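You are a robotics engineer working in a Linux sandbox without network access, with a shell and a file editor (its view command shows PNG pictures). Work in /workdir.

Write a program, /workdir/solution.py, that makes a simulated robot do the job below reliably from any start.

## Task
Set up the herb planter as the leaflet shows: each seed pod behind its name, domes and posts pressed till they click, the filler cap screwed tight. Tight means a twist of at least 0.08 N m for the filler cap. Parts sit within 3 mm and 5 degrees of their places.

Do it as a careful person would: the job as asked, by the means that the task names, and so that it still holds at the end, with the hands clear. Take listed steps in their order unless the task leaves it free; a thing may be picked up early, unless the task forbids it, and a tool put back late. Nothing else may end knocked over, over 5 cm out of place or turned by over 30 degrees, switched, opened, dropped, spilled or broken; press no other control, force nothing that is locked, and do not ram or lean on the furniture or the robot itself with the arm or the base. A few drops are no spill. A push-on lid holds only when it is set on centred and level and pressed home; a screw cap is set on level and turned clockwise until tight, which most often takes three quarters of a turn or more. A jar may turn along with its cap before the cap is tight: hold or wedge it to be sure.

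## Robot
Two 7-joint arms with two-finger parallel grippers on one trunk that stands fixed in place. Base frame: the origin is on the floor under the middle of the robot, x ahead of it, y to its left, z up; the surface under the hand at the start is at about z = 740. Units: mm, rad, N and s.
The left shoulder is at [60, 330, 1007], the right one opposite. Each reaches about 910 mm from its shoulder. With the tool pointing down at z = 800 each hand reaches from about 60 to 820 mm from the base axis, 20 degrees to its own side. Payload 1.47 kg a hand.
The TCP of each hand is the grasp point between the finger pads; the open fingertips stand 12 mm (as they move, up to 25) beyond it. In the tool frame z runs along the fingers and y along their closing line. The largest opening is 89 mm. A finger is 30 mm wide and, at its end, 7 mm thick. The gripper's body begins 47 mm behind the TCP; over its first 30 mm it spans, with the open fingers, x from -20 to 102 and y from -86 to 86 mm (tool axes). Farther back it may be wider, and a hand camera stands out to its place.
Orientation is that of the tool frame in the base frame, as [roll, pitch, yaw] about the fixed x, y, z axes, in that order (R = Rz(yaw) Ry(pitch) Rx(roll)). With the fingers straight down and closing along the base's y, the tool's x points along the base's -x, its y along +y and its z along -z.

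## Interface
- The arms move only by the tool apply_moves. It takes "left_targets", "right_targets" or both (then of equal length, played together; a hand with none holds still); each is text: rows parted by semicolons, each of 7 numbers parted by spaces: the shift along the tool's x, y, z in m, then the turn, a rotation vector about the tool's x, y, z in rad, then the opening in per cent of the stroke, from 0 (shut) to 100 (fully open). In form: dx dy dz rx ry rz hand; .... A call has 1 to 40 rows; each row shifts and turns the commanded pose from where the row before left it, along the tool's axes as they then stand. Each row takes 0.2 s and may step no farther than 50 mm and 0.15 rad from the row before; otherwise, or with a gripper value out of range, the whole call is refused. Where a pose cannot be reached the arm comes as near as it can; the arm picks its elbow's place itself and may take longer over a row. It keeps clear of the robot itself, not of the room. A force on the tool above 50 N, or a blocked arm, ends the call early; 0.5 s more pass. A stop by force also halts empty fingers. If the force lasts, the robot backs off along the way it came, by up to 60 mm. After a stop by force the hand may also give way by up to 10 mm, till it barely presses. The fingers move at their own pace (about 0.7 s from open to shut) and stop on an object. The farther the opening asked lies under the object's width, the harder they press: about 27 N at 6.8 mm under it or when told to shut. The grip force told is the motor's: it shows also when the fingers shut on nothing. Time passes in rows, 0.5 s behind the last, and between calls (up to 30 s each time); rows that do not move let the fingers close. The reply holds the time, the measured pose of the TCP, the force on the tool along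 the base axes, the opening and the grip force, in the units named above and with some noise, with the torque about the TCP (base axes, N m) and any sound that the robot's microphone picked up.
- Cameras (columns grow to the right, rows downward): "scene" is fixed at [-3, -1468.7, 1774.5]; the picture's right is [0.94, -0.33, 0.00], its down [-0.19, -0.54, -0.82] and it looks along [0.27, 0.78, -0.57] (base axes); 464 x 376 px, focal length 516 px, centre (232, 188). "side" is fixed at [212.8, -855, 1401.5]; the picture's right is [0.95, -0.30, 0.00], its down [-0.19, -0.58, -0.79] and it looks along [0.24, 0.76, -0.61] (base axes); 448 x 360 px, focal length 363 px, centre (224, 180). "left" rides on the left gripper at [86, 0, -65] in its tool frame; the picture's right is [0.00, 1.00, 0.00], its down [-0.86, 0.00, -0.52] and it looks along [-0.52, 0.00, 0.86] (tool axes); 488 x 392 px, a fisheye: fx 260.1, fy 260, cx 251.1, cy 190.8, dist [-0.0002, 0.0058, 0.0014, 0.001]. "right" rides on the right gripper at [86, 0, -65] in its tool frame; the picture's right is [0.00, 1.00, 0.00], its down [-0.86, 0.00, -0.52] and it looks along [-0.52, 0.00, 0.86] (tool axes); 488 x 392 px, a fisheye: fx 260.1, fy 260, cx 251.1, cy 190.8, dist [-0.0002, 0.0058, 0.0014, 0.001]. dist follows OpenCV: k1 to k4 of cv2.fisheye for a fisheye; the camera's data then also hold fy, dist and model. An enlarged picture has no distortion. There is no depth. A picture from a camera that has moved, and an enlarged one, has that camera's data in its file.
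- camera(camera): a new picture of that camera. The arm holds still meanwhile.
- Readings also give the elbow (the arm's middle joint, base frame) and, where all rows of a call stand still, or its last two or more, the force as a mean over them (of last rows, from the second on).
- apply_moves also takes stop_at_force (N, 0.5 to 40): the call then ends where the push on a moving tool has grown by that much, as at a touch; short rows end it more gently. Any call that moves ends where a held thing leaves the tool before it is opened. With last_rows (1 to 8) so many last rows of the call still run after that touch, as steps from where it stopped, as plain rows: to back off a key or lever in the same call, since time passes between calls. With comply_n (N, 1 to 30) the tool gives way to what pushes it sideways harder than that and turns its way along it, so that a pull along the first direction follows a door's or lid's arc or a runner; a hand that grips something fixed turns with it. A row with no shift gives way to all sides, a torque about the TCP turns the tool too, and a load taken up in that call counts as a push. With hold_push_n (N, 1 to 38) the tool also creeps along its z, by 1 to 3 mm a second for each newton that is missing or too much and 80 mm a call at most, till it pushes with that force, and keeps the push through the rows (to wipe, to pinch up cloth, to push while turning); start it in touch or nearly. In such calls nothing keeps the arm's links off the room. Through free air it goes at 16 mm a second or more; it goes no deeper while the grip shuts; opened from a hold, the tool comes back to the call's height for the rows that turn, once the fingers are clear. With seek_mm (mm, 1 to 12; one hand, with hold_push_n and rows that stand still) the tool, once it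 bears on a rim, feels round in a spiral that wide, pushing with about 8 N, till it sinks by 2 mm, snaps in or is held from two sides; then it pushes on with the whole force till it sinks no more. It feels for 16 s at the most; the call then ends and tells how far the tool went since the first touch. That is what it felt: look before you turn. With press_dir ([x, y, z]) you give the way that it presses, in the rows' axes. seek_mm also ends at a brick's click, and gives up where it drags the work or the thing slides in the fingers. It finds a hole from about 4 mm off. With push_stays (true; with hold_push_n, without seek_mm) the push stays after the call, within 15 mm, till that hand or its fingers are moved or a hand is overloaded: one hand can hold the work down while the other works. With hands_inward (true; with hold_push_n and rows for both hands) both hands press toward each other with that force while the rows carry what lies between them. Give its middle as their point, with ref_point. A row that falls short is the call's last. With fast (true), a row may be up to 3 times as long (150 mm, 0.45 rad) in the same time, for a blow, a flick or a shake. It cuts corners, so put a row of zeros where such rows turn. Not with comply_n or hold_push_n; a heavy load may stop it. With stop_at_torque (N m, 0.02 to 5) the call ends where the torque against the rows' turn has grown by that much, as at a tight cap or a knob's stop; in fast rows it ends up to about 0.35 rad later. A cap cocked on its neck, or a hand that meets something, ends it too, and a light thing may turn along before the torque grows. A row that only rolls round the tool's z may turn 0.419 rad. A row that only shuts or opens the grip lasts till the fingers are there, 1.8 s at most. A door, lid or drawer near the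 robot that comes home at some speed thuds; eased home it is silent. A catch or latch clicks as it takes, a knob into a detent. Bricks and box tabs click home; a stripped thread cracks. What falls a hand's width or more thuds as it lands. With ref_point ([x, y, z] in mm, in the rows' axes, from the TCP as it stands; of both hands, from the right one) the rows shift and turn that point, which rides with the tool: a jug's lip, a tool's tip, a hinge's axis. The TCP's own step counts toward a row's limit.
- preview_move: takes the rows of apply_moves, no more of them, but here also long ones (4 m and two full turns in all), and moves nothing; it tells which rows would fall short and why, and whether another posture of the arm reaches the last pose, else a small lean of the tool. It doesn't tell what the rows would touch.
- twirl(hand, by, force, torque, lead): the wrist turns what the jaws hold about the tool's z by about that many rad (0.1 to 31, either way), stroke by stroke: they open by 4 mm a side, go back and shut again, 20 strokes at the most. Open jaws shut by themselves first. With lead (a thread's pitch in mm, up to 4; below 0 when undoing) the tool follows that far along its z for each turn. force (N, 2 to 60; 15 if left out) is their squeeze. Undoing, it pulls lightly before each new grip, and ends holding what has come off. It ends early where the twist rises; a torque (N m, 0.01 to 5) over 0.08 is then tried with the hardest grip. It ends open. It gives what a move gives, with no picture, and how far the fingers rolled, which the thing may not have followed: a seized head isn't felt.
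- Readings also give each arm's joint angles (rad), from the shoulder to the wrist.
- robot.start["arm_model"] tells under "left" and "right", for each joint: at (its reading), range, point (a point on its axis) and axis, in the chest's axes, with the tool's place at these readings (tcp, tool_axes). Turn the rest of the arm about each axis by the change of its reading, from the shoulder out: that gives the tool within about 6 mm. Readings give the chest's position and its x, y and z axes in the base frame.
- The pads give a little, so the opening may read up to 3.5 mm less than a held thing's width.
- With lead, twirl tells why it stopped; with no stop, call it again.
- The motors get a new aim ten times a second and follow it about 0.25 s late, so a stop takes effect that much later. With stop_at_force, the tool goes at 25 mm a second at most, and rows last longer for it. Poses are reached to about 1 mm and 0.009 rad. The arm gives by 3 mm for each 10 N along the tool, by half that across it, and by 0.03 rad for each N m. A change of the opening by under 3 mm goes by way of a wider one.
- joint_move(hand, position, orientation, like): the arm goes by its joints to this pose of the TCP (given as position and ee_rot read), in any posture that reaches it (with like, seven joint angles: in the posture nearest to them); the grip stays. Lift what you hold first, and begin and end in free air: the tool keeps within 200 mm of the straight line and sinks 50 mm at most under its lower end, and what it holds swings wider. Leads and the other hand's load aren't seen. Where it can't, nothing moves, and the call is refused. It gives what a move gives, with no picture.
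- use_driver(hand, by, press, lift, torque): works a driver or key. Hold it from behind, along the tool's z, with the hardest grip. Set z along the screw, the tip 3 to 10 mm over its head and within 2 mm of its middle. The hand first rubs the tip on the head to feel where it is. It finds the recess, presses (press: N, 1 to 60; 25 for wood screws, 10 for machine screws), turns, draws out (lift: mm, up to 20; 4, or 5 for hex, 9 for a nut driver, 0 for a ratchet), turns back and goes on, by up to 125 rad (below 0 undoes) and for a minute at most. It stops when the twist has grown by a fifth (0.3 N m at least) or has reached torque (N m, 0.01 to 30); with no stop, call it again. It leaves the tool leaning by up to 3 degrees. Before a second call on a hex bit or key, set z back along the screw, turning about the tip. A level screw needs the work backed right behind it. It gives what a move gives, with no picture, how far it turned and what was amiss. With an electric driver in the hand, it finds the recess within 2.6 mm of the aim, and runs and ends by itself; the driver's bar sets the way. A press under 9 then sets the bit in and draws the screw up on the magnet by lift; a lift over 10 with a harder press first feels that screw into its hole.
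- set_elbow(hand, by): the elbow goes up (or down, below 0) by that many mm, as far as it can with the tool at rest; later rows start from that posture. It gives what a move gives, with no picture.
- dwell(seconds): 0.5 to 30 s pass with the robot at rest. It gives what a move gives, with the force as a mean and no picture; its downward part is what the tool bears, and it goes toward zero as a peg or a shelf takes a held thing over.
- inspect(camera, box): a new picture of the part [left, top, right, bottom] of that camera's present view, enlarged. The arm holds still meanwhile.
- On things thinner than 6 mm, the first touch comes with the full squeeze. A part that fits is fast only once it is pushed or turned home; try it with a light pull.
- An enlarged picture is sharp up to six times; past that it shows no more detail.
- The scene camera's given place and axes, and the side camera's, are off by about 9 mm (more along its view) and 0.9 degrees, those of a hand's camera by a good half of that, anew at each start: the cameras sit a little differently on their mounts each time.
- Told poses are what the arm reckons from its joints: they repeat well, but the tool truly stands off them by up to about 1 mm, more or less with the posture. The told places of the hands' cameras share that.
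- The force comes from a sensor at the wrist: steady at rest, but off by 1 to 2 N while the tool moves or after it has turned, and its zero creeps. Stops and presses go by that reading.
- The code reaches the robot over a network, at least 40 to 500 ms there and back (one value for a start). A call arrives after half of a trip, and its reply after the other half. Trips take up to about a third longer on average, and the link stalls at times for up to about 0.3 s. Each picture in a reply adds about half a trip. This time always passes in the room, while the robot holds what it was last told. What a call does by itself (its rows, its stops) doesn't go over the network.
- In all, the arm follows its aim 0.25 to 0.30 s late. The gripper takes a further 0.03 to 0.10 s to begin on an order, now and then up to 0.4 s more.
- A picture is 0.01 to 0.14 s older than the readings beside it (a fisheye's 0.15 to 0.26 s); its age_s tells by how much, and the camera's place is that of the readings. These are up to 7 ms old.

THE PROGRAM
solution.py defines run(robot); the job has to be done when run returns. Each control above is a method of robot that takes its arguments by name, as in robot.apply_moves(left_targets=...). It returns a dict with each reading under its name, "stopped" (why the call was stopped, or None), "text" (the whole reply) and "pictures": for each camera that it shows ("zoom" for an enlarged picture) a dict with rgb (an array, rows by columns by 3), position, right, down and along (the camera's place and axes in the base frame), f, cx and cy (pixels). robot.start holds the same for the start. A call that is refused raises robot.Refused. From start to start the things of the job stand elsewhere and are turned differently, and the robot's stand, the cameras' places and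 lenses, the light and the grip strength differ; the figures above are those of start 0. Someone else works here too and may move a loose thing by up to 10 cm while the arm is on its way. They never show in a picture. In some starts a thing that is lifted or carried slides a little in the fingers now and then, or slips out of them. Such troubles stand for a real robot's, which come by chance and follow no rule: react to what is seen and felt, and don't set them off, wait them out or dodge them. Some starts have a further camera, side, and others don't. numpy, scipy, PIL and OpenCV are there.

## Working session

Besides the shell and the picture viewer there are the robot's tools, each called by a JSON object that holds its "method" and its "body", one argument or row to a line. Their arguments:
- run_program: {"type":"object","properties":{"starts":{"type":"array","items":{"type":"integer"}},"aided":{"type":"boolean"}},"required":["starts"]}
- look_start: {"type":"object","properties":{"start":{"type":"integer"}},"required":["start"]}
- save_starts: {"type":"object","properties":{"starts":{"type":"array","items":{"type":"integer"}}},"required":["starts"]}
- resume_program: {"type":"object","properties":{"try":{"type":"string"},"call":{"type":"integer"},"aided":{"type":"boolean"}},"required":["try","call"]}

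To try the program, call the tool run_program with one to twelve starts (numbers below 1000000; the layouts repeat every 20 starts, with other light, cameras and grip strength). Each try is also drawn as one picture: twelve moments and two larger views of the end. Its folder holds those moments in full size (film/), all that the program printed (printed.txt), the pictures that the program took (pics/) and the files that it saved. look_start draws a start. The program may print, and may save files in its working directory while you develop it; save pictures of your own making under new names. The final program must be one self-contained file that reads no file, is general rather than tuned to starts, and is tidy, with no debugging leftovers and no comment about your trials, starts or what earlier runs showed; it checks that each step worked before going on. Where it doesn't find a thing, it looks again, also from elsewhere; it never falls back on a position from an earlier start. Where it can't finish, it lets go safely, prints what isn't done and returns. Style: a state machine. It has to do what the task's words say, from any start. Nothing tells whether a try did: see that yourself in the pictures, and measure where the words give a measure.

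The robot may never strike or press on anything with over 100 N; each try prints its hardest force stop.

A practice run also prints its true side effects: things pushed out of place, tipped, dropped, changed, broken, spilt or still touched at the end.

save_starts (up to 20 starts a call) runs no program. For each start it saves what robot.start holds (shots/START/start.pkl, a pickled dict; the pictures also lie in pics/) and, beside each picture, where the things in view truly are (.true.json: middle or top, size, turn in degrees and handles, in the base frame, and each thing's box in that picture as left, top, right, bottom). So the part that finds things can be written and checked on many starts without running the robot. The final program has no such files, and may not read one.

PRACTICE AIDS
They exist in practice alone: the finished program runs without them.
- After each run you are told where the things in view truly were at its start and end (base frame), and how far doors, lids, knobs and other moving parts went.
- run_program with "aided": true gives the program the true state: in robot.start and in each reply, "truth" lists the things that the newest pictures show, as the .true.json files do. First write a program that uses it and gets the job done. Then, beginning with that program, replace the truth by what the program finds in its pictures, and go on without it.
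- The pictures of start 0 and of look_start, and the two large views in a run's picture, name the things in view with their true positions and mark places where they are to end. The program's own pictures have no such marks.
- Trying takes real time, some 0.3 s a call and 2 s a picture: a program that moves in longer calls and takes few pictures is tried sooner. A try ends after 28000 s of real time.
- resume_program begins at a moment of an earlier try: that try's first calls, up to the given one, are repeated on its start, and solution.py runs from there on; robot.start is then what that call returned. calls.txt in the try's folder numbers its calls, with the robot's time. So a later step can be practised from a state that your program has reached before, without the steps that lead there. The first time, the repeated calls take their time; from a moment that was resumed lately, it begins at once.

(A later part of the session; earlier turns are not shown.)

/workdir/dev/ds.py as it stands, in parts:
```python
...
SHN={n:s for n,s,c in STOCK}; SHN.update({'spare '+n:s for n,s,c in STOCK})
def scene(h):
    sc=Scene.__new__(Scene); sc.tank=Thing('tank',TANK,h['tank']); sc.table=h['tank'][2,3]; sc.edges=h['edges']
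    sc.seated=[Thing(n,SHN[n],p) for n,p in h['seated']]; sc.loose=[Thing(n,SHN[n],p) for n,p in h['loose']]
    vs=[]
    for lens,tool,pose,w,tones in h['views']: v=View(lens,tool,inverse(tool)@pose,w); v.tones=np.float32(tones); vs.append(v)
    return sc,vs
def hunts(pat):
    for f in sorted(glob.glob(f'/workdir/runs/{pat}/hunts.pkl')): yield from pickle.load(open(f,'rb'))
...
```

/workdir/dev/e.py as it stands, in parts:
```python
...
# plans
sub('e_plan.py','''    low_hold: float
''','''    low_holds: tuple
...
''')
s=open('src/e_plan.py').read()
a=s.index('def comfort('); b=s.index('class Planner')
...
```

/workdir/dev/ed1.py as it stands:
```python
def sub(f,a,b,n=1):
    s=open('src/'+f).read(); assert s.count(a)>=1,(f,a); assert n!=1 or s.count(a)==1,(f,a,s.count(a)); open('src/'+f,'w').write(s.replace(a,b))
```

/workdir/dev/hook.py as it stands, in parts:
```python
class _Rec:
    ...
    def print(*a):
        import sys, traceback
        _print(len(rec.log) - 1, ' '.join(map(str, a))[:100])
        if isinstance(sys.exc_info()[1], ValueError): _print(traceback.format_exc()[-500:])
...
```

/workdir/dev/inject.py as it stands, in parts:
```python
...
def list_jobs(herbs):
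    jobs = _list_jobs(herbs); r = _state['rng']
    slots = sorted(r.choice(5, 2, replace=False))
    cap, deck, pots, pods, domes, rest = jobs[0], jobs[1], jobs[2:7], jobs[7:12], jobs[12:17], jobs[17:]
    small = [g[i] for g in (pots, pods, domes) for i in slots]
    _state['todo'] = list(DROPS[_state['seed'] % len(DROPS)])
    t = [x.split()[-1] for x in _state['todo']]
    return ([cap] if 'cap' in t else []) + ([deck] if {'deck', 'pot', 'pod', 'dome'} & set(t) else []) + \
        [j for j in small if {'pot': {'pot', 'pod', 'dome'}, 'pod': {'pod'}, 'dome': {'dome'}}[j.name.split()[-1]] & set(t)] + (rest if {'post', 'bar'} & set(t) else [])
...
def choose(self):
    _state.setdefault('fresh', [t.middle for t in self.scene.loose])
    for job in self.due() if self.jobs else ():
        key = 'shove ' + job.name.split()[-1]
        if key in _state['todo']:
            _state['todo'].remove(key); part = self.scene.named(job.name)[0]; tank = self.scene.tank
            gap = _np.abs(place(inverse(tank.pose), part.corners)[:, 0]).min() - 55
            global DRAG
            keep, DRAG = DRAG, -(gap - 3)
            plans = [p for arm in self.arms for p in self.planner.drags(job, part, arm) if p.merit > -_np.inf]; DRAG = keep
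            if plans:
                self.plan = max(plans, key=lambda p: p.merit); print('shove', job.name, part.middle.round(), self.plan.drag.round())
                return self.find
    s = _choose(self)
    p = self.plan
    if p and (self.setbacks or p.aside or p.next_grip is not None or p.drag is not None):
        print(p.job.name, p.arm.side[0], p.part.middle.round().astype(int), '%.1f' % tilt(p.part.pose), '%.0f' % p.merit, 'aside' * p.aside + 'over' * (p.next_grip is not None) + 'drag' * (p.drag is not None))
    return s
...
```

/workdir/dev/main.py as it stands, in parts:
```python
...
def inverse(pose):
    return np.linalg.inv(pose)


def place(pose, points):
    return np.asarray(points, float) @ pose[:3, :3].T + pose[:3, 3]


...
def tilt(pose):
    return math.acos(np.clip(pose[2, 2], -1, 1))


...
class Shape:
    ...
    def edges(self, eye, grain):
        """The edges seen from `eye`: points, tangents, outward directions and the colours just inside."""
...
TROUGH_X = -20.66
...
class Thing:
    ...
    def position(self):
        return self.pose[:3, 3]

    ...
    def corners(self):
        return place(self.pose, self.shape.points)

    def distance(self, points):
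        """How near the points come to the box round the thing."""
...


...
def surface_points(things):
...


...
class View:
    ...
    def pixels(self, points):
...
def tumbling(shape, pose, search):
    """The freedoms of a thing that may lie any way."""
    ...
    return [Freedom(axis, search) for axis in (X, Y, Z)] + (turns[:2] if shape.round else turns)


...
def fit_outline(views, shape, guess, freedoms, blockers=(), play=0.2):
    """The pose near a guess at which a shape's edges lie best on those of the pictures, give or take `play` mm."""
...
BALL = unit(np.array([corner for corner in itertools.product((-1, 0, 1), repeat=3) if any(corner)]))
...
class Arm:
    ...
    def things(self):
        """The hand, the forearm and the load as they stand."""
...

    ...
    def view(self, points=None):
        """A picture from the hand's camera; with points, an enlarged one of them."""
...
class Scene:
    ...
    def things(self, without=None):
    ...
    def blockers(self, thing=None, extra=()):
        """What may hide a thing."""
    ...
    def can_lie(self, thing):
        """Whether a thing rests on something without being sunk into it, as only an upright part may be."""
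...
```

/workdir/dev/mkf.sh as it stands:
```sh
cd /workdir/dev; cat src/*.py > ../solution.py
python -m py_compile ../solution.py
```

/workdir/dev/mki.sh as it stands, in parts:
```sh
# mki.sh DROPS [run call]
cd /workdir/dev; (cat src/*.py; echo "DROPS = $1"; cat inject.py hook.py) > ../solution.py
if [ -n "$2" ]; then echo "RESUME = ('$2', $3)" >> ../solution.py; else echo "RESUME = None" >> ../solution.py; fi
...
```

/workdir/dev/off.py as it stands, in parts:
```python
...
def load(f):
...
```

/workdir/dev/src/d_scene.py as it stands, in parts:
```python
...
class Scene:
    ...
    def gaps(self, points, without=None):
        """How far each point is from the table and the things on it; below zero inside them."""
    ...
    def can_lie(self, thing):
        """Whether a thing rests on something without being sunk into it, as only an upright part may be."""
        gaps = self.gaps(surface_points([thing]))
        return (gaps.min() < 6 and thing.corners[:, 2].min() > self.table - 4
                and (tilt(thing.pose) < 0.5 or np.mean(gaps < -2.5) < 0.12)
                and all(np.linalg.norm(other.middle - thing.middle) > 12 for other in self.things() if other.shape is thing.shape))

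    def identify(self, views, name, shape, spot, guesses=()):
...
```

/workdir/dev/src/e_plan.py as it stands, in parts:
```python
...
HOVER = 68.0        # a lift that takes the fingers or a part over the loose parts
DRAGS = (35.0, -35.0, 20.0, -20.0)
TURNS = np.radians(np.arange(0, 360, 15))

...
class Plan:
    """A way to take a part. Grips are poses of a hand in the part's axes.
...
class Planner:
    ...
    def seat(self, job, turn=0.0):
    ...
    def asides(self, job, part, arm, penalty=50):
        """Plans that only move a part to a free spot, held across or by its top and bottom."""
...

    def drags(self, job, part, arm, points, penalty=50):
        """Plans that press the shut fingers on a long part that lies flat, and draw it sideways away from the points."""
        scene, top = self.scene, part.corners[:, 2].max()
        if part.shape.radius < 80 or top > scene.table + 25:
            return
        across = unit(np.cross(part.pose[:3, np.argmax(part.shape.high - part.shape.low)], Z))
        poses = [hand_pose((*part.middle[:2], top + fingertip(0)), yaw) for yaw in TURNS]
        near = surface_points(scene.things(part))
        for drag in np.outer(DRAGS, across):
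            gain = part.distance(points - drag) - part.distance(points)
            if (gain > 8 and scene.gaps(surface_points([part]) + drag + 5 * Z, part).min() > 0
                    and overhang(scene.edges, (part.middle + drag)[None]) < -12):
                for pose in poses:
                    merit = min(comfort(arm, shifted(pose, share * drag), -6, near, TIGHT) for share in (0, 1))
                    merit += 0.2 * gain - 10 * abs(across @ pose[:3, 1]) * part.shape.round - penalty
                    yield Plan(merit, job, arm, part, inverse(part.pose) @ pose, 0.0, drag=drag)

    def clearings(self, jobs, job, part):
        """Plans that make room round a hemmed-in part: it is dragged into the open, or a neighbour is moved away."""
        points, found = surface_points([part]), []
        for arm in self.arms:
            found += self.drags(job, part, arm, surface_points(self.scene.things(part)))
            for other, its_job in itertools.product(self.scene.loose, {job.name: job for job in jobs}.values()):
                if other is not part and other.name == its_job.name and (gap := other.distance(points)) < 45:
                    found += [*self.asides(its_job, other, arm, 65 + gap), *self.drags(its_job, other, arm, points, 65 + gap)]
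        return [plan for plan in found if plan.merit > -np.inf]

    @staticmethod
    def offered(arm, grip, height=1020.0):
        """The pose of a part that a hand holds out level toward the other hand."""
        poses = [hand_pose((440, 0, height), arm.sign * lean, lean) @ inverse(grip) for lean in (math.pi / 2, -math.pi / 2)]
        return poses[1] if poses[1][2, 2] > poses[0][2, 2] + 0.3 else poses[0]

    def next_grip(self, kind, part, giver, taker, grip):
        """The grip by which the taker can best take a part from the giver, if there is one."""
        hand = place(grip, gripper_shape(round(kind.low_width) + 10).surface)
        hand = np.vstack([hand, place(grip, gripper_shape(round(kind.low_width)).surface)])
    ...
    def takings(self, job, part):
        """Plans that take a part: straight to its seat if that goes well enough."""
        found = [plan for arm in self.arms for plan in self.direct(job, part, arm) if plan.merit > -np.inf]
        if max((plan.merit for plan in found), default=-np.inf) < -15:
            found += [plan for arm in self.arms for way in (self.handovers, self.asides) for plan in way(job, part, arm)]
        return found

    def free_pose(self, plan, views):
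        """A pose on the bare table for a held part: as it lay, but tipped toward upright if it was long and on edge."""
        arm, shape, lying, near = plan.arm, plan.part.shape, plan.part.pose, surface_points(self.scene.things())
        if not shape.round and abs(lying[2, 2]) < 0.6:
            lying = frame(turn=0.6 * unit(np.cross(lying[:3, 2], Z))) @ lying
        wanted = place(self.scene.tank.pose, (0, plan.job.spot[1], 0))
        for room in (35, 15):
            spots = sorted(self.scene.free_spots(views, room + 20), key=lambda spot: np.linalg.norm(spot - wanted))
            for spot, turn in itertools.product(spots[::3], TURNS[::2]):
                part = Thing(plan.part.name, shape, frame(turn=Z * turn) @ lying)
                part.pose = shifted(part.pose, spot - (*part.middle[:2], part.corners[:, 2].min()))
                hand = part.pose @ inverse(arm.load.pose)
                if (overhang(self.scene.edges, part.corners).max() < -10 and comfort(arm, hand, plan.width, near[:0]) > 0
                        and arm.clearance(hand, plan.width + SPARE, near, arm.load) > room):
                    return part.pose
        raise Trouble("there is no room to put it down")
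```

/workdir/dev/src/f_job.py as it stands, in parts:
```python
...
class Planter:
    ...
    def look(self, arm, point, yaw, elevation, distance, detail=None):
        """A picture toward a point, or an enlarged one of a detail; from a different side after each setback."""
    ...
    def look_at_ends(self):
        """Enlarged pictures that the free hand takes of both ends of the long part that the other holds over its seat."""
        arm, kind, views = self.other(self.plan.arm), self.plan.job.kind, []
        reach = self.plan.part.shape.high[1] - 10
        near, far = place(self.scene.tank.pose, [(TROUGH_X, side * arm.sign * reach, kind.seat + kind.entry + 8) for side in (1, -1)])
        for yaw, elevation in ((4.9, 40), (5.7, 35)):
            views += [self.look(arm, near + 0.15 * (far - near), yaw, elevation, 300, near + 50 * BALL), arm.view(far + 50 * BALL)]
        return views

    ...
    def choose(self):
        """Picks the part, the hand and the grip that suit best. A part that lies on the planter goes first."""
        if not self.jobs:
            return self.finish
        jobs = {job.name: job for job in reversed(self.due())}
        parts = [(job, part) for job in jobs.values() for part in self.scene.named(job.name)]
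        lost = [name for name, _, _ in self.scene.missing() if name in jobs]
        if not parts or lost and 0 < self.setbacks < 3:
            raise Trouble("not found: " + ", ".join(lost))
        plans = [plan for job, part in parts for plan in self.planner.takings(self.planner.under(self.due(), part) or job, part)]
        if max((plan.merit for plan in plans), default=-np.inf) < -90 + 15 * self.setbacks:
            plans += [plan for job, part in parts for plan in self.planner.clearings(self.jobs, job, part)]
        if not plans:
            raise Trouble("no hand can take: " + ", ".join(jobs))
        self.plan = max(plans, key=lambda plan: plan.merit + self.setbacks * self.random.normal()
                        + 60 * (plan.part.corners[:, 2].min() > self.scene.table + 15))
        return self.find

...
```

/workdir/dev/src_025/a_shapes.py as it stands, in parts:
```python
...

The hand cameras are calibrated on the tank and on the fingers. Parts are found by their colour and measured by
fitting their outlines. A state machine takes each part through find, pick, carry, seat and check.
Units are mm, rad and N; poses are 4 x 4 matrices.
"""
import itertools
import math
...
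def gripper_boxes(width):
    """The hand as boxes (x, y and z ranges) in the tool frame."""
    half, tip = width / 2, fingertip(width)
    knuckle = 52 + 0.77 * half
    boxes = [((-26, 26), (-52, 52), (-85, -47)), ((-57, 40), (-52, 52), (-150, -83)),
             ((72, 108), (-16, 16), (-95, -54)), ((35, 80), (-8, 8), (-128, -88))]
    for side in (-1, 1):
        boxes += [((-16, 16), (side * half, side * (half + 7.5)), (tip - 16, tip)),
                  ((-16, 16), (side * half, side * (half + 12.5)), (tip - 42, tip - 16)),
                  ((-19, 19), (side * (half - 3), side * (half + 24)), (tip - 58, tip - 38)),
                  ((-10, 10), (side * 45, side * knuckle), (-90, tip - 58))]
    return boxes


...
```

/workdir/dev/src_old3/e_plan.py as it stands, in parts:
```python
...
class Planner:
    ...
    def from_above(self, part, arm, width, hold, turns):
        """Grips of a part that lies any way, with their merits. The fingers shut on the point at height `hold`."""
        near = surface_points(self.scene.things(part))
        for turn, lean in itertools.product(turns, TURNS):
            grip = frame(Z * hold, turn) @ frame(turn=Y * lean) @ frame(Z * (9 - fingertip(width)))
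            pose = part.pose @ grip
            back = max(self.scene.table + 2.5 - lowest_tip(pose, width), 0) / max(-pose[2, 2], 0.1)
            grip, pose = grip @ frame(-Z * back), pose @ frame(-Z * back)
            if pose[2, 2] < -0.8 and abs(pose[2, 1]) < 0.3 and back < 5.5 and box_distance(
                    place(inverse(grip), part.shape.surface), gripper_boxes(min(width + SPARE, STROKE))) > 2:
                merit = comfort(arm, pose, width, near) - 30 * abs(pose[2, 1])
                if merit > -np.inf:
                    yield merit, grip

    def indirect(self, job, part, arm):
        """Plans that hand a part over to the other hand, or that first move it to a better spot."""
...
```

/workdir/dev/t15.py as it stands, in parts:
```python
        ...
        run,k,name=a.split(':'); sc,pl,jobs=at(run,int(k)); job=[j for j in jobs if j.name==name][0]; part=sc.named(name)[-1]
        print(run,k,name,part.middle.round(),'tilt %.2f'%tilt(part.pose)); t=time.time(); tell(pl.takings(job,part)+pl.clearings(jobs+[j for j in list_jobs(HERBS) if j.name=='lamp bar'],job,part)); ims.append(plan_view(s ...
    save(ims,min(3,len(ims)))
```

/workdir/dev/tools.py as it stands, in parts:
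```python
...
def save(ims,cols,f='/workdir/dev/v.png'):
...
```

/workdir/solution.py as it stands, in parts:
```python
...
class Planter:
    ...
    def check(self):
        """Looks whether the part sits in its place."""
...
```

```bash
cd /workdir/dev && export OMP_NUM_THREADS=1 && cat > t18.py <<'EOF'
from ds import *
c=[c for h in hunts('017_start23') for c in h['close'] if c['k']==208][0]
sc,vs=scene(c); shape=SHN[c['name']]; blockers=sc.blockers(); spot=c['spot']
print(spot,[(t.name,t.position.round()) for t in sc.seated])
for searches in ((7,2),(14,6,2)):
    pose=c['found']
    for search in searches:
        fit=fit_outline(vs,shape,pose,tumbling(shape,pose,search),blockers); pose=fit.pose
    print(searches,fit.quality,fit.count,pose[:3,3].round(),tilt(pose),sc.can_lie(Thing('',shape,pose)))
ims=[]
for v in vs:
    im=np.ascontiguousarray(v.lens['rgb']).copy()
    pts=shape.edges(place(inverse(c['found']),v.eye),0.004)[0]
    for p in v.pixels(place(c['found'],pts)): cv2.circle(im,tuple(np.int32(p.round()).tolist()),0,(255,0,0))
    ims.append(cv2.resize(im,(300,300)))
save(ims,4)
EOF
python t18.py
```

```text
[ 535.   -180.    840.24] [('deck', array([ 535., -120.,  794.])), ('net pot', array([ 535., -120.,  768.])), ('net pot', array([ 534., -180.,  768.]))]
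(7, 2) 0.8620689655172413 290 [ 538. -179.  772.] 0.07211916911770562 True
(14, 6, 2) 0.8620689655172413 290 [ 538. -179.  772.] 0.07193335484941575 True
```

View /workdir/dev/v.png

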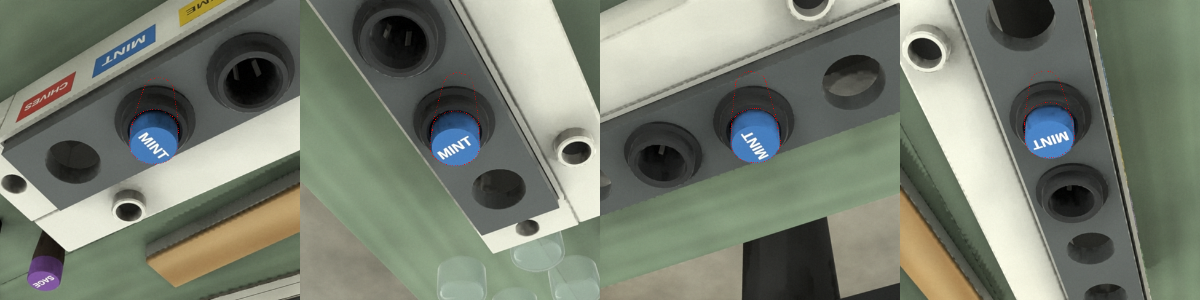

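```bash
cd /workdir/dev && export OMP_NUM_THREADS=1 && cat ../runs/025_start60/printed.txt | tail -32; python - <<'EOF'
import pickle,numpy as np
L=pickle.load(open('/workdir/runs/025_start60/log.pkl','rb'))
for k,(n,a,r) in enumerate(L):
    if isinstance(r,dict) and r.get('stopped') and k>290 and n=='apply_moves':
        s='left' if 'left_targets' in a else 'right'
        print(k,s,r['stopped'][:50],r[s+'_position'],r[s+'_ee_rot'],r[s+'_gripper_width'],r[s+'_ft_force'],r[s+'_wrist_torque'])
EOF
```

```text
30 shove deck [340. -79. 748.] [34.  1.  0.]
56 deck l [371 -79 748] 0.0 -38 drag
80 deck l [338 -78 748] 0.0 27 
111 carry (net pot): let go at [438.  78. 896.]
142 net pot l [445  66 825] 1.7 -9 over
168 seated net pot
178 carry (net pot): let go at [450.  58. 916.]
234 choose: not found: net pot
290 choose: not found: net pot
350 choose: not found: net pot
409 choose: not found: net pot
465 choose: not found: net pot
519 choose: not found: net pot
577 choose: not found: net pot
581 Not done: net pot
611 shove lamp bar [617. -44. 750.] [-46.  -5.  -0.]
645 lamp bar l [586 -47 750] 0.0 -10 
652 pick (lamp bar): the hand met something
674 lamp bar l [586 -47 750] 0.0 -13 
680 pick (lamp bar): the hand met something
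709 lamp bar r [585 -47 750] 0.0 -15 
758 nudge (lamp bar): it catches on the way down
785 lamp bar r [ 751 -382  750] 0.0 23 
794 carry (lamp bar): stopped in row 2 (right hand): the held thing left the tool; the commanded pose is
815 lamp bar r [ 750 -381  750] 0.0 21 
840 The planter is set up.
real 3100 cpu 447 calls 841
617 right stopped in row 8 (right hand): the force on the to [617.3, -41.9, 785.5] [3.138, 0.002, 0.262] 0.0 [0.1, 0.1, 0.2] [0.0, -0.01, 0.0]
652 left stopped in row 7 (left hand): the force on the too [586.3, -47.6, 769.7] [3.136, 0.0, -1.412] 54.5 [0.2, -0.1, 0.5] [0.01, 0.02, -0.01]
680 left stopped in row 6 (left hand): the force on the too [586.2, -48.4, 770.0] [3.14, 0.002, -1.414] 53.6 [0.5, 0.3, 0.8] [-0.04, 0.05, 0.0]
727 right stopped in row 7 (right hand): the force on the to [455.0, -38.1, 972.0] [-3.14, 0.0, 1.727] 48.1 [0.3, -0.3, -1.5] [-0.08, 0.04, -0.04]
731 right stopped in row 3 (right hand): the force on the to [454.9, -37.6, 981.1] [-3.138, -0.009, 1.724] 48.1 [-0.9, -2.6, -2.7] [-0.02, -0.01, -0.18]
735 right stopped in row 7 (right hand): the force on the to [454.9, -38.3, 971.8] [-3.14, 0.0, 1.73] 48.1 [-0.4, -0.1, -2.0] [0.01, 0.0, -0.26]
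738 right stopped in row 6 (right hand): the force on the to [455.7, -38.2, 972.0] [-3.136, -0.002, 1.726] 48.1 [-2.3, -0.8, -0.4] [-0.26, 0.0, -0.38]
743 right stopped in row 3 (right hand): the force on the to [457.1, -37.5, 982.0] [3.138, -0.01, 1.731] 48.1 [-1.0, -1.6, -2.3] [0.04, 0.06, -0.22]
746 right stopped in row 7 (right hand): the force on the to [456.8, -38.7, 972.2] [-3.137, -0.004, 1.726] 48.1 [-0.1, 0.0, -0.2] [-0.23, -0.05, 0.15]
749 right stopped in row 7 (right hand): the force on the to [454.8, -38.3, 971.6] [-3.141, -0.003, 1.726] 48.1 [2.6, -1.1, -1.2] [0.04, -0.08, 0.24]
753 right stopped in row 4 (right hand): the force on the to [453.8, -38.1, 980.5] [-3.14, -0.012, 1.721] 48.1 [1.6, -3.6, -2.5] [0.13, -0.03, 0.08]
758 right stopped in row 3 (right hand): the force on the to [453.9, -37.7, 984.3] [-3.138, -0.003, 1.737] 48.1 [-0.6, 0.0, 0.5] [0.04, -0.01, 0.01]
766 right stopped in row 19 (right hand): the force on the t [750.0, -381.4, 774.8] [-3.136, 0.002, -2.458] 48.1 [0.1, 0.2, -0.5] [0.21, -0.28, -0.06]
794 right stopped in row 2 (right hand): the held thing left [748.6, -382.5, 839.1] [3.14, -0.003, 0.691] 0.0 [-1.1, -0.5, 0.8] [0.05, -0.18, 0.06]
834 right stopped in row 8 (right hand): the force on the to [453.3, -35.3, 964.0] [-3.141, -0.003, -1.423] 48.1 [-0.1, -0.1, -1.6] [0.03, 0.01, 0.01]
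```

```bash
cd /workdir/dev && export OMP_NUM_THREADS=1 && python - <<'EOF'
from ed1 import sub
sub('a_shapes.py','''                  ((-10, 10), (side * 45, side * knuckle), (-90, tip - 58))]
''','''                  ((-10, 10), (side * (half + 20), side * (half + 31)), (tip - 58, tip - 51)),
                  ((-10, 10), (side * 45, side * knuckle), (-90, tip - 58))]
''')
sub('a_shapes.py','''The hand cameras are calibrated on the tank and on the fingers. Parts are found by their colour and measured by
fitting their outlines. A state machine takes each part through find, pick, carry, seat and check.
''','''The hand cameras are calibrated on the tank and on the fingers. Parts are found by their colour and measured by
fitting their outlines. A state machine takes each part through find, pick, carry, seat and check. After a setback it
looks the table over again; a part that has toppled is stood up by way of the other hand, and one that is hemmed in is
first given room.
''')
sub('e_plan.py','''DRAGS = (35.0, -35.0, 20.0, -20.0)\n''','''DRAGS = (35.0, -35.0, 20.0, -20.0)      # sideways shifts that may let the fingers in beside a long part\n''')
s=open('inject.py').read()
s=s.replace('''            global DRAG
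            keep, DRAG = DRAG, -(gap - 3)
            plans = [p for arm in self.arms for p in self.planner.drags(job, part, arm) if p.merit > -_np.inf]; DRAG = keep
''','''            global DRAGS
            keep, DRAGS = DRAGS, (gap - 3, 3 - gap)
            away = part.middle + 200 * part.pose[:3, 0] * _np.sign(part.pose[:3, 0] @ (part.middle - tank.position))
            plans = [p for arm in self.arms for p in self.planner.drags(job, part, arm, away[None]) if p.merit > -_np.inf]; DRAGS = keep
''')
open('inject.py','w').write(s)
EOF
python t15.py 025_start66:55:deck 025_start67:116:post "025_start69:246:sage pod" "025_start64:71:filler cap" "025_start60:645:lamp bar"; cat t14.py; sh mkf.sh; awk 'length>130' ../solution.py | wc -l; python -m pyflakes ../solution.py
```

```text
025_start66 55 deck [325. -47. 748.] tilt 0.00
    r deck (325, -47, 748) aside -79 
    l deck (325, -47, 748) aside -79 
    r deck (325, -47, 748) drag -34 [-20.   1.   0.]
    l deck (325, -47, 748) drag -34 [-20.   1.   0.]
025_start67 116 post [726. 140. 750.] tilt 1.57
    l post (726, 140, 750) drag -77 [-20.   2.   0.]
025_start69 246 sage pod [ 503. -126.  753.] tilt 1.50
    r lamp bar (546, -79, 750) aside -95 
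    r lamp bar (546, -79, 750) drag -55 [35. -1.  0.]
    l lamp bar (546, -79, 750) aside -95 
    l lamp bar (546, -79, 750) drag -54 [35. -1.  0.]
025_start64 71 filler cap [ 561. -326.  749.] tilt 3.14
    r filler cap (561, -326, 749) over -55 
    r filler cap (561, -326, 749) aside -70 
025_start60 645 lamp bar [586. -47. 750.] tilt 0.00
    r lamp bar (586, -47, 750) aside -92 
    l lamp bar (586, -47, 750) aside -92 
# t14.py NAME N: planner coverage for parts that lie anywhere between their place and their seat
from ds import *
import time,types,collections
name,N=sys.argv[1],int(sys.argv[2]); rng=np.random.default_rng(1); S=pickle.load(open('scenes.pkl','rb')); tally=collections.Counter()
LIE={'deck':[0,0,np.pi,np.pi/2],'lamp bar':[0,0,np.pi,np.pi/2],'filler cap':[0,np.pi],'net pot':[0,1.33,1.33,np.pi],'sage pod':[0,1.49,1.49,np.pi],'dome':[0,np.pi,np.pi/2],'post':[np.pi/2]}[name]
for n in range(N):
    h=S[n%len(S)]; sc,_=scene(h); arms=[Arm(types.SimpleNamespace(start=h['start']),s) for s in HANDS]; pl=Planner(sc,arms); jobs=list_jobs(HERBS)
    first=[j for j in jobs if j.name==name]; job=first[rng.integers(len(first))]
    for j in jobs:
        j.part=Thing(j.name,SHN[j.name],pl.seat(j))
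        if jobs.index(j)<jobs.index(job) and sc.named(j.name): sc.loose.remove(sc.named(j.name)[0]); sc.seated.append(j.part)
    part=sc.named(name)[0]; sc.loose.remove(part); src=part.middle; shape=part.shape
    for _ in range(500):
        lie=rng.choice(LIE); yaw=rng.uniform(-3.14,3.14) if shape.round else heading(part.pose)+rng.normal(0,.2)
        p=frame(src+rng.random()*(job.part.middle-src)+rng.normal(0,30 if shape.round else 15,3),Z*yaw)@frame(turn=Y*lie)@frame(-shape.middle)
        p=shifted(p,Z*(sc.table-place(p,shape.points)[:,2].min())); pts=place(p,shape.surface); pts=pts[pts[:,2]>sc.table+3]
        if sc.gaps(pts).min()>0 and overhang(sc.edges,place(p,shape.middle[None]))[0]<-10: break
    part.pose=p; sc.loose.append(part); gap=sc.gaps(shifted(np.eye(4),Z*0)[:3,3]+pts[pts[:,2]>sc.table+8]+Z*0,part); 
    if len(sys.argv)>3 and n!=int(sys.argv[3]): continue
    t=time.time(); P=pl.takings(job,part)
    if max([q.merit for q in P],default=-999)<-90: P+=pl.clearings(jobs[jobs.index(job):],job,part)
    b=max(P,key=lambda q:q.merit) if P else None
    key="none" if not b else "clear "+b.part.name[-4:] if b.part is not part else 'drag' if b.drag is not None else 'aside' if b.aside else 'over' if b.next_grip is not None else 'direct'
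    tally[round(lie,1),key]+=1
    if key=='none' or (b.merit<-60 and key!="drag" and b.part is part): print(n,h['run'][-2:],'lie %.1f'%lie,part.middle.round(),key,b and round(b.merit),'%.0fs'%(time.time()-t))
print(name,{'%s %s'%k:v for k,v in sorted(tally.items())})
3
python3.13: No module named pyflakes
```

```bash
cd /workdir/dev && export OMP_NUM_THREADS=1 && python - <<'EOF'
from ed1 import sub
sub('e_plan.py','''        points, found = surface_points([part]), []
        for arm in self.arms:
            found += self.drags(job, part, arm, surface_points(self.scene.things(part)))
''','''        points, near, found = surface_points([part]), surface_points(self.scene.things(part)), []
        for arm in self.arms:
            found += self.drags(job, part, arm, near[np.linalg.norm(near - part.middle, axis=1) < 90])
''')
EOF
python t15.py 025_start66:55:deck 025_start67:116:post "025_start60:645:lamp bar"; sh mkf.sh; awk 'length>130 {print FILENAME": "FNR": "length}' src/*.py; (timeout 500 python t14.py deck 24; timeout 200 python t14.py "lamp bar" 24) > /tmp/a.txt & (timeout 250 python t14.py "sage pod" 30;  timeout 250 python t14.py "net pot" 24) > /tmp/b.txt; wait; cat /tmp/a.txt /tmp/b.txt
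```

```text
025_start66 55 deck [325. -47. 748.] tilt 0.00
    r deck (325, -47, 748) aside -79 
    l deck (325, -47, 748) aside -79 
    r deck (325, -47, 748) drag -34 [-20.   1.   0.]
    l deck (325, -47, 748) drag -34 [-20.   1.   0.]
025_start67 116 post [726. 140. 750.] tilt 1.57
    l post (726, 140, 750) drag -77 [-20.   2.   0.]
025_start60 645 lamp bar [586. -47. 750.] tilt 0.00
    r lamp bar (586, -47, 750) aside -92 
    l lamp bar (586, -47, 750) aside -92 
    r lamp bar (586, -47, 750) drag -31 [35.  6. -0.]
    l lamp bar (586, -47, 750) drag -32 [35.  6. -0.]
src/d_scene.py: 150: 131
src/f_job.py: 85: 134
src/f_job.py: 87: 131
2 30 lie 1.6 [ 345. -120.  770.] none None 0s
4 32 lie 0.0 [405. -28. 748.] aside -80 1s
14 30 lie 0.0 [312. -91. 749.] aside -80 1s
deck {'0.0 aside': 2, '0.0 direct': 8, '0.0 drag': 1, '1.6 aside': 6, '1.6 none': 1, '3.1 over': 6}
1 29 lie 1.6 [531. -97. 766.] aside -69 0s
3 31 lie 1.6 [ 538. -155.  765.] aside -62 0s
9 37 lie 3.1 [698. -77. 750.] aside -100 2s
10 38 lie 1.6 [652. -33. 763.] aside -78 1s
18 34 lie 3.1 [684. -17. 751.] aside -84 1s
22 38 lie 1.6 [648. -58. 763.] none None 1s
lamp bar {'0.0 direct': 5, '0.0 drag': 7, '1.6 aside': 5, '1.6 none': 1, '3.1 aside': 2, '3.1 over': 4}
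0 28 lie 1.5 [ 377. -132.  752.] aside -80 1s
10 38 lie 1.5 [ 635. -152.  752.] aside -88 1s
17 33 lie 1.5 [ 474. -130.  752.] aside -87 1s
29 33 lie 0.0 [ 474. -247.  772.] aside -76 8s
sage pod {'0.0 aside': 1, '0.0 direct': 11, '1.5 aside': 5, '1.5 clear  bar': 1, '1.5 clear  pod': 1, '1.5 clear dome': 1, '1.5 over': 5, '3.1 over': 5}
net pot {'0.0 direct': 4, '1.3 aside': 3, '1.3 over': 7, '3.1 over': 10}
```

```bash
cd /workdir/dev && export OMP_NUM_THREADS=1 && python - <<'EOF'
from ed1 import sub
s=open('src/e_plan.py').read()
a=s.index('    def clearings(self'); b=s.index('    @staticmethod\n    def offered')
s=s[:a]+s[b:]
a=s.index('    def free_pose(self')
s=s[:a]+'''    def clearings(self, jobs, part):
        """Plans that make room round a hemmed-in part by moving a neighbour away."""
        points, found = surface_points([part]), []
        for arm, other, job in itertools.product(self.arms, self.scene.loose, {job.name: job for job in jobs}.values()):
            if other is not part and other.name == job.name and (gap := other.distance(points)) < 45:
                found += [*self.asides(job, other, arm, 65 + gap), *self.drags(job, other, arm, 65 + gap, points)]
        return found

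'''+s[a:]
open('src/e_plan.py','w').write(s)
sub('e_plan.py','''    def drags(self, job, part, arm, points, penalty=50):
        """Plans that press the shut fingers on a long part that lies flat, and draw it sideways away from the points."""
''','''    def drags(self, job, part, arm, penalty=50, points=None):
        """Plans that press the shut fingers on a long, flat part and draw it away from the points, or from what is near."""
''')
sub('e_plan.py','''        near = surface_points(scene.things(part))
        for drag in np.outer(DRAGS, across):
''','''        near = surface_points(scene.things(part))
        points = near[np.linalg.norm(near - part.middle, axis=1) < 90] if points is None else points
        for drag in np.outer(DRAGS, across):
''')
sub('e_plan.py','''                    merit += 0.2 * gain - 10 * abs(across @ pose[:3, 1]) * part.shape.round - penalty
                    yield Plan(merit, job, arm, part, inverse(part.pose) @ pose, 0.0, drag=drag)
''','''                    if merit > -np.inf:
                        merit += 0.2 * gain - 10 * abs(across @ pose[:3, 1]) * part.shape.round - penalty
                        yield Plan(merit, job, arm, part, inverse(part.pose) @ pose, 0.0, drag=drag)
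''')
sub('e_plan.py','''            found += [plan for arm in self.arms for way in (self.handovers, self.asides) for plan in way(job, part, arm)]
''','''            for arm, way in itertools.product(self.arms, (self.handovers, self.asides, self.drags)):
                found += way(job, part, arm)
''')
sub('f_job.py','''            plans += [plan for job, part in parts for plan in self.planner.clearings(self.jobs, job, part)]
''','''            plans += [plan for _, part in parts for plan in self.planner.clearings(self.jobs, part)]
''')
sub('f_job.py','''        near, far = place(self.scene.tank.pose, [(TROUGH_X, side * arm.sign * reach, kind.seat + kind.entry + 8) for side in (1, -1)])
        for yaw, elevation in ((4.9, 40), (5.7, 35)):
            views += [self.look(arm, near + 0.15 * (far - near), yaw, elevation, 300, near + 50 * BALL), arm.view(far + 50 * BALL)]
''','''        near, far = place(self.planner.seat(self.plan.job), [(0, side * arm.sign * reach, kind.entry + 8) for side in (1, -1)])
        for yaw, elevation in ((4.9, 40), (5.7, 35)):
            views.append(self.look(arm, near + 0.15 * (far - near), yaw, elevation, 300, near + 50 * BALL))
            views.append(arm.view(far + 50 * BALL))
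''')
sub('d_scene.py','''        return (gaps.min() < 6 and thing.corners[:, 2].min() > self.table - 4
                and (tilt(thing.pose) < 0.5 or np.mean(gaps < -2.5) < 0.12)
                and all(np.linalg.norm(other.middle - thing.middle) > 12 for other in self.things() if other.shape is thing.shape))
''','''        alike = (other for other in self.things() if other.shape is thing.shape)
        return (gaps.min() < 6 and thing.corners[:, 2].min() > self.table - 4
                and (tilt(thing.pose) < 0.5 or np.mean(gaps < -2.5) < 0.12)
                and all(np.linalg.norm(other.middle - thing.middle) > 12 for other in alike))
''')
import re
for f in ('t14.py','t15.py'):
    s=open(f).read(); s=s.replace("pl.clearings(jobs[jobs.index(job):],job,part)","pl.clearings(jobs[jobs.index(job):],part)").replace("if j.name=='lamp bar'],job,part)","if j.name=='lamp bar'],part)"); open(f,'w').write(s)
s=open('inject.py').read(); s=s.replace("drags(job, part, arm, away[None])","drags(job, part, arm, 50, away[None])"); open('inject.py','w').write(s)
EOF
python t15.py 025_start66:55:deck 025_start67:116:post "025_start69:246:sage pod" "025_start60:645:lamp bar"; cat mki.sh; cat hook.py | head -60
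```

```text
025_start66 55 deck [325. -47. 748.] tilt 0.00
    r deck (325, -47, 748) aside -79 
    r deck (325, -47, 748) drag -34 [-20.   1.   0.]
    l deck (325, -47, 748) aside -79 
    l deck (325, -47, 748) drag -34 [-20.   1.   0.]
025_start67 116 post [726. 140. 750.] tilt 1.57
    l post (726, 140, 750) drag -77 [-20.   2.   0.]
025_start69 246 sage pod [ 503. -126.  753.] tilt 1.50
    r lamp bar (546, -79, 750) aside -95 
    r lamp bar (546, -79, 750) drag -55 [35. -1.  0.]
    l lamp bar (546, -79, 750) aside -95 
    l lamp bar (546, -79, 750) drag -54 [35. -1.  0.]
025_start60 645 lamp bar [586. -47. 750.] tilt 0.00
    r lamp bar (586, -47, 750) aside -92 
    r lamp bar (586, -47, 750) drag -31 [35.  6. -0.]
    l lamp bar (586, -47, 750) aside -92 
    l lamp bar (586, -47, 750) drag -32 [35.  6. -0.]
# mki.sh DROPS [run call]
cd /workdir/dev; (cat src/*.py; echo "DROPS = $1"; cat inject.py hook.py) > ../solution.py
if [ -n "$2" ]; then echo "RESUME = ('$2', $3)" >> ../solution.py; else echo "RESUME = None" >> ../solution.py; fi
python -m py_compile ../solution.py


class _Rec:
    def __init__(self, robot, resume):
        import pickle
        self._r = robot; self.Refused = robot.Refused
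        self.old = pickle.load(open('/workdir/runs/%s/log.pkl' % resume[0], 'rb'))[:resume[1] + 1] if resume else [('start', {}, robot.start)]
        self.start = self.old[0][2]; self.log = [self.old[0]]
    def __getattr__(self, name):
        def f(**k):
            if len(self.log) < len(self.old):
                n, a, r = self.old[len(self.log)]
                assert n == name, ('replay mismatch', len(self.log), n, name)
                self.log.append((n, a, r))
                if len(self.log) == len(self.old): print('--- live')
                if isinstance(r, str): raise self.Refused(r)
                return r
            try:
                r = getattr(self._r, name)(**k)
            except self.Refused as e:
                self.log.append((name, k, str(e))); raise
            self.log.append((name, k, r))
            return r
        return f

_run = run
_print = print
def run(robot):
    import pickle, time
    global print
    rec = _Rec(robot, RESUME); t = time.time()
    def print(*a):
        import sys, traceback
        _print(len(rec.log) - 1, ' '.join(map(str, a))[:100])
        if isinstance(sys.exc_info()[1], ValueError): _print(traceback.format_exc()[-500:])
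    try:
        _run(rec)
    finally:
        _print('real', round(time.time() - t), 'cpu', round(time.process_time()), 'calls', len(rec.log))
        pickle.dump(rec.log, open('log.pkl', 'wb'))
```

```bash
cd /workdir/dev && python - <<'EOF'
from ed1 import sub
sub('e_plan.py','(part.middle + drag)[None]) < -12','(part.middle + drag)[None]) < -20')
s=open('inject.py').read(); s=s.replace("([deck] if {'deck', 'pot', 'pod', 'dome'} & set(t) else [])","[deck]"); open('inject.py','w').write(s)
EOF
sh mki.sh "[['shove deck','cap','pot','shove bar'],['cap','deck','pod','pod'],['shove deck','pod','pod','dome'],['cap','post','post','bar'],['pot','pot','dome','dome']]"
```

```text
(no output)
```

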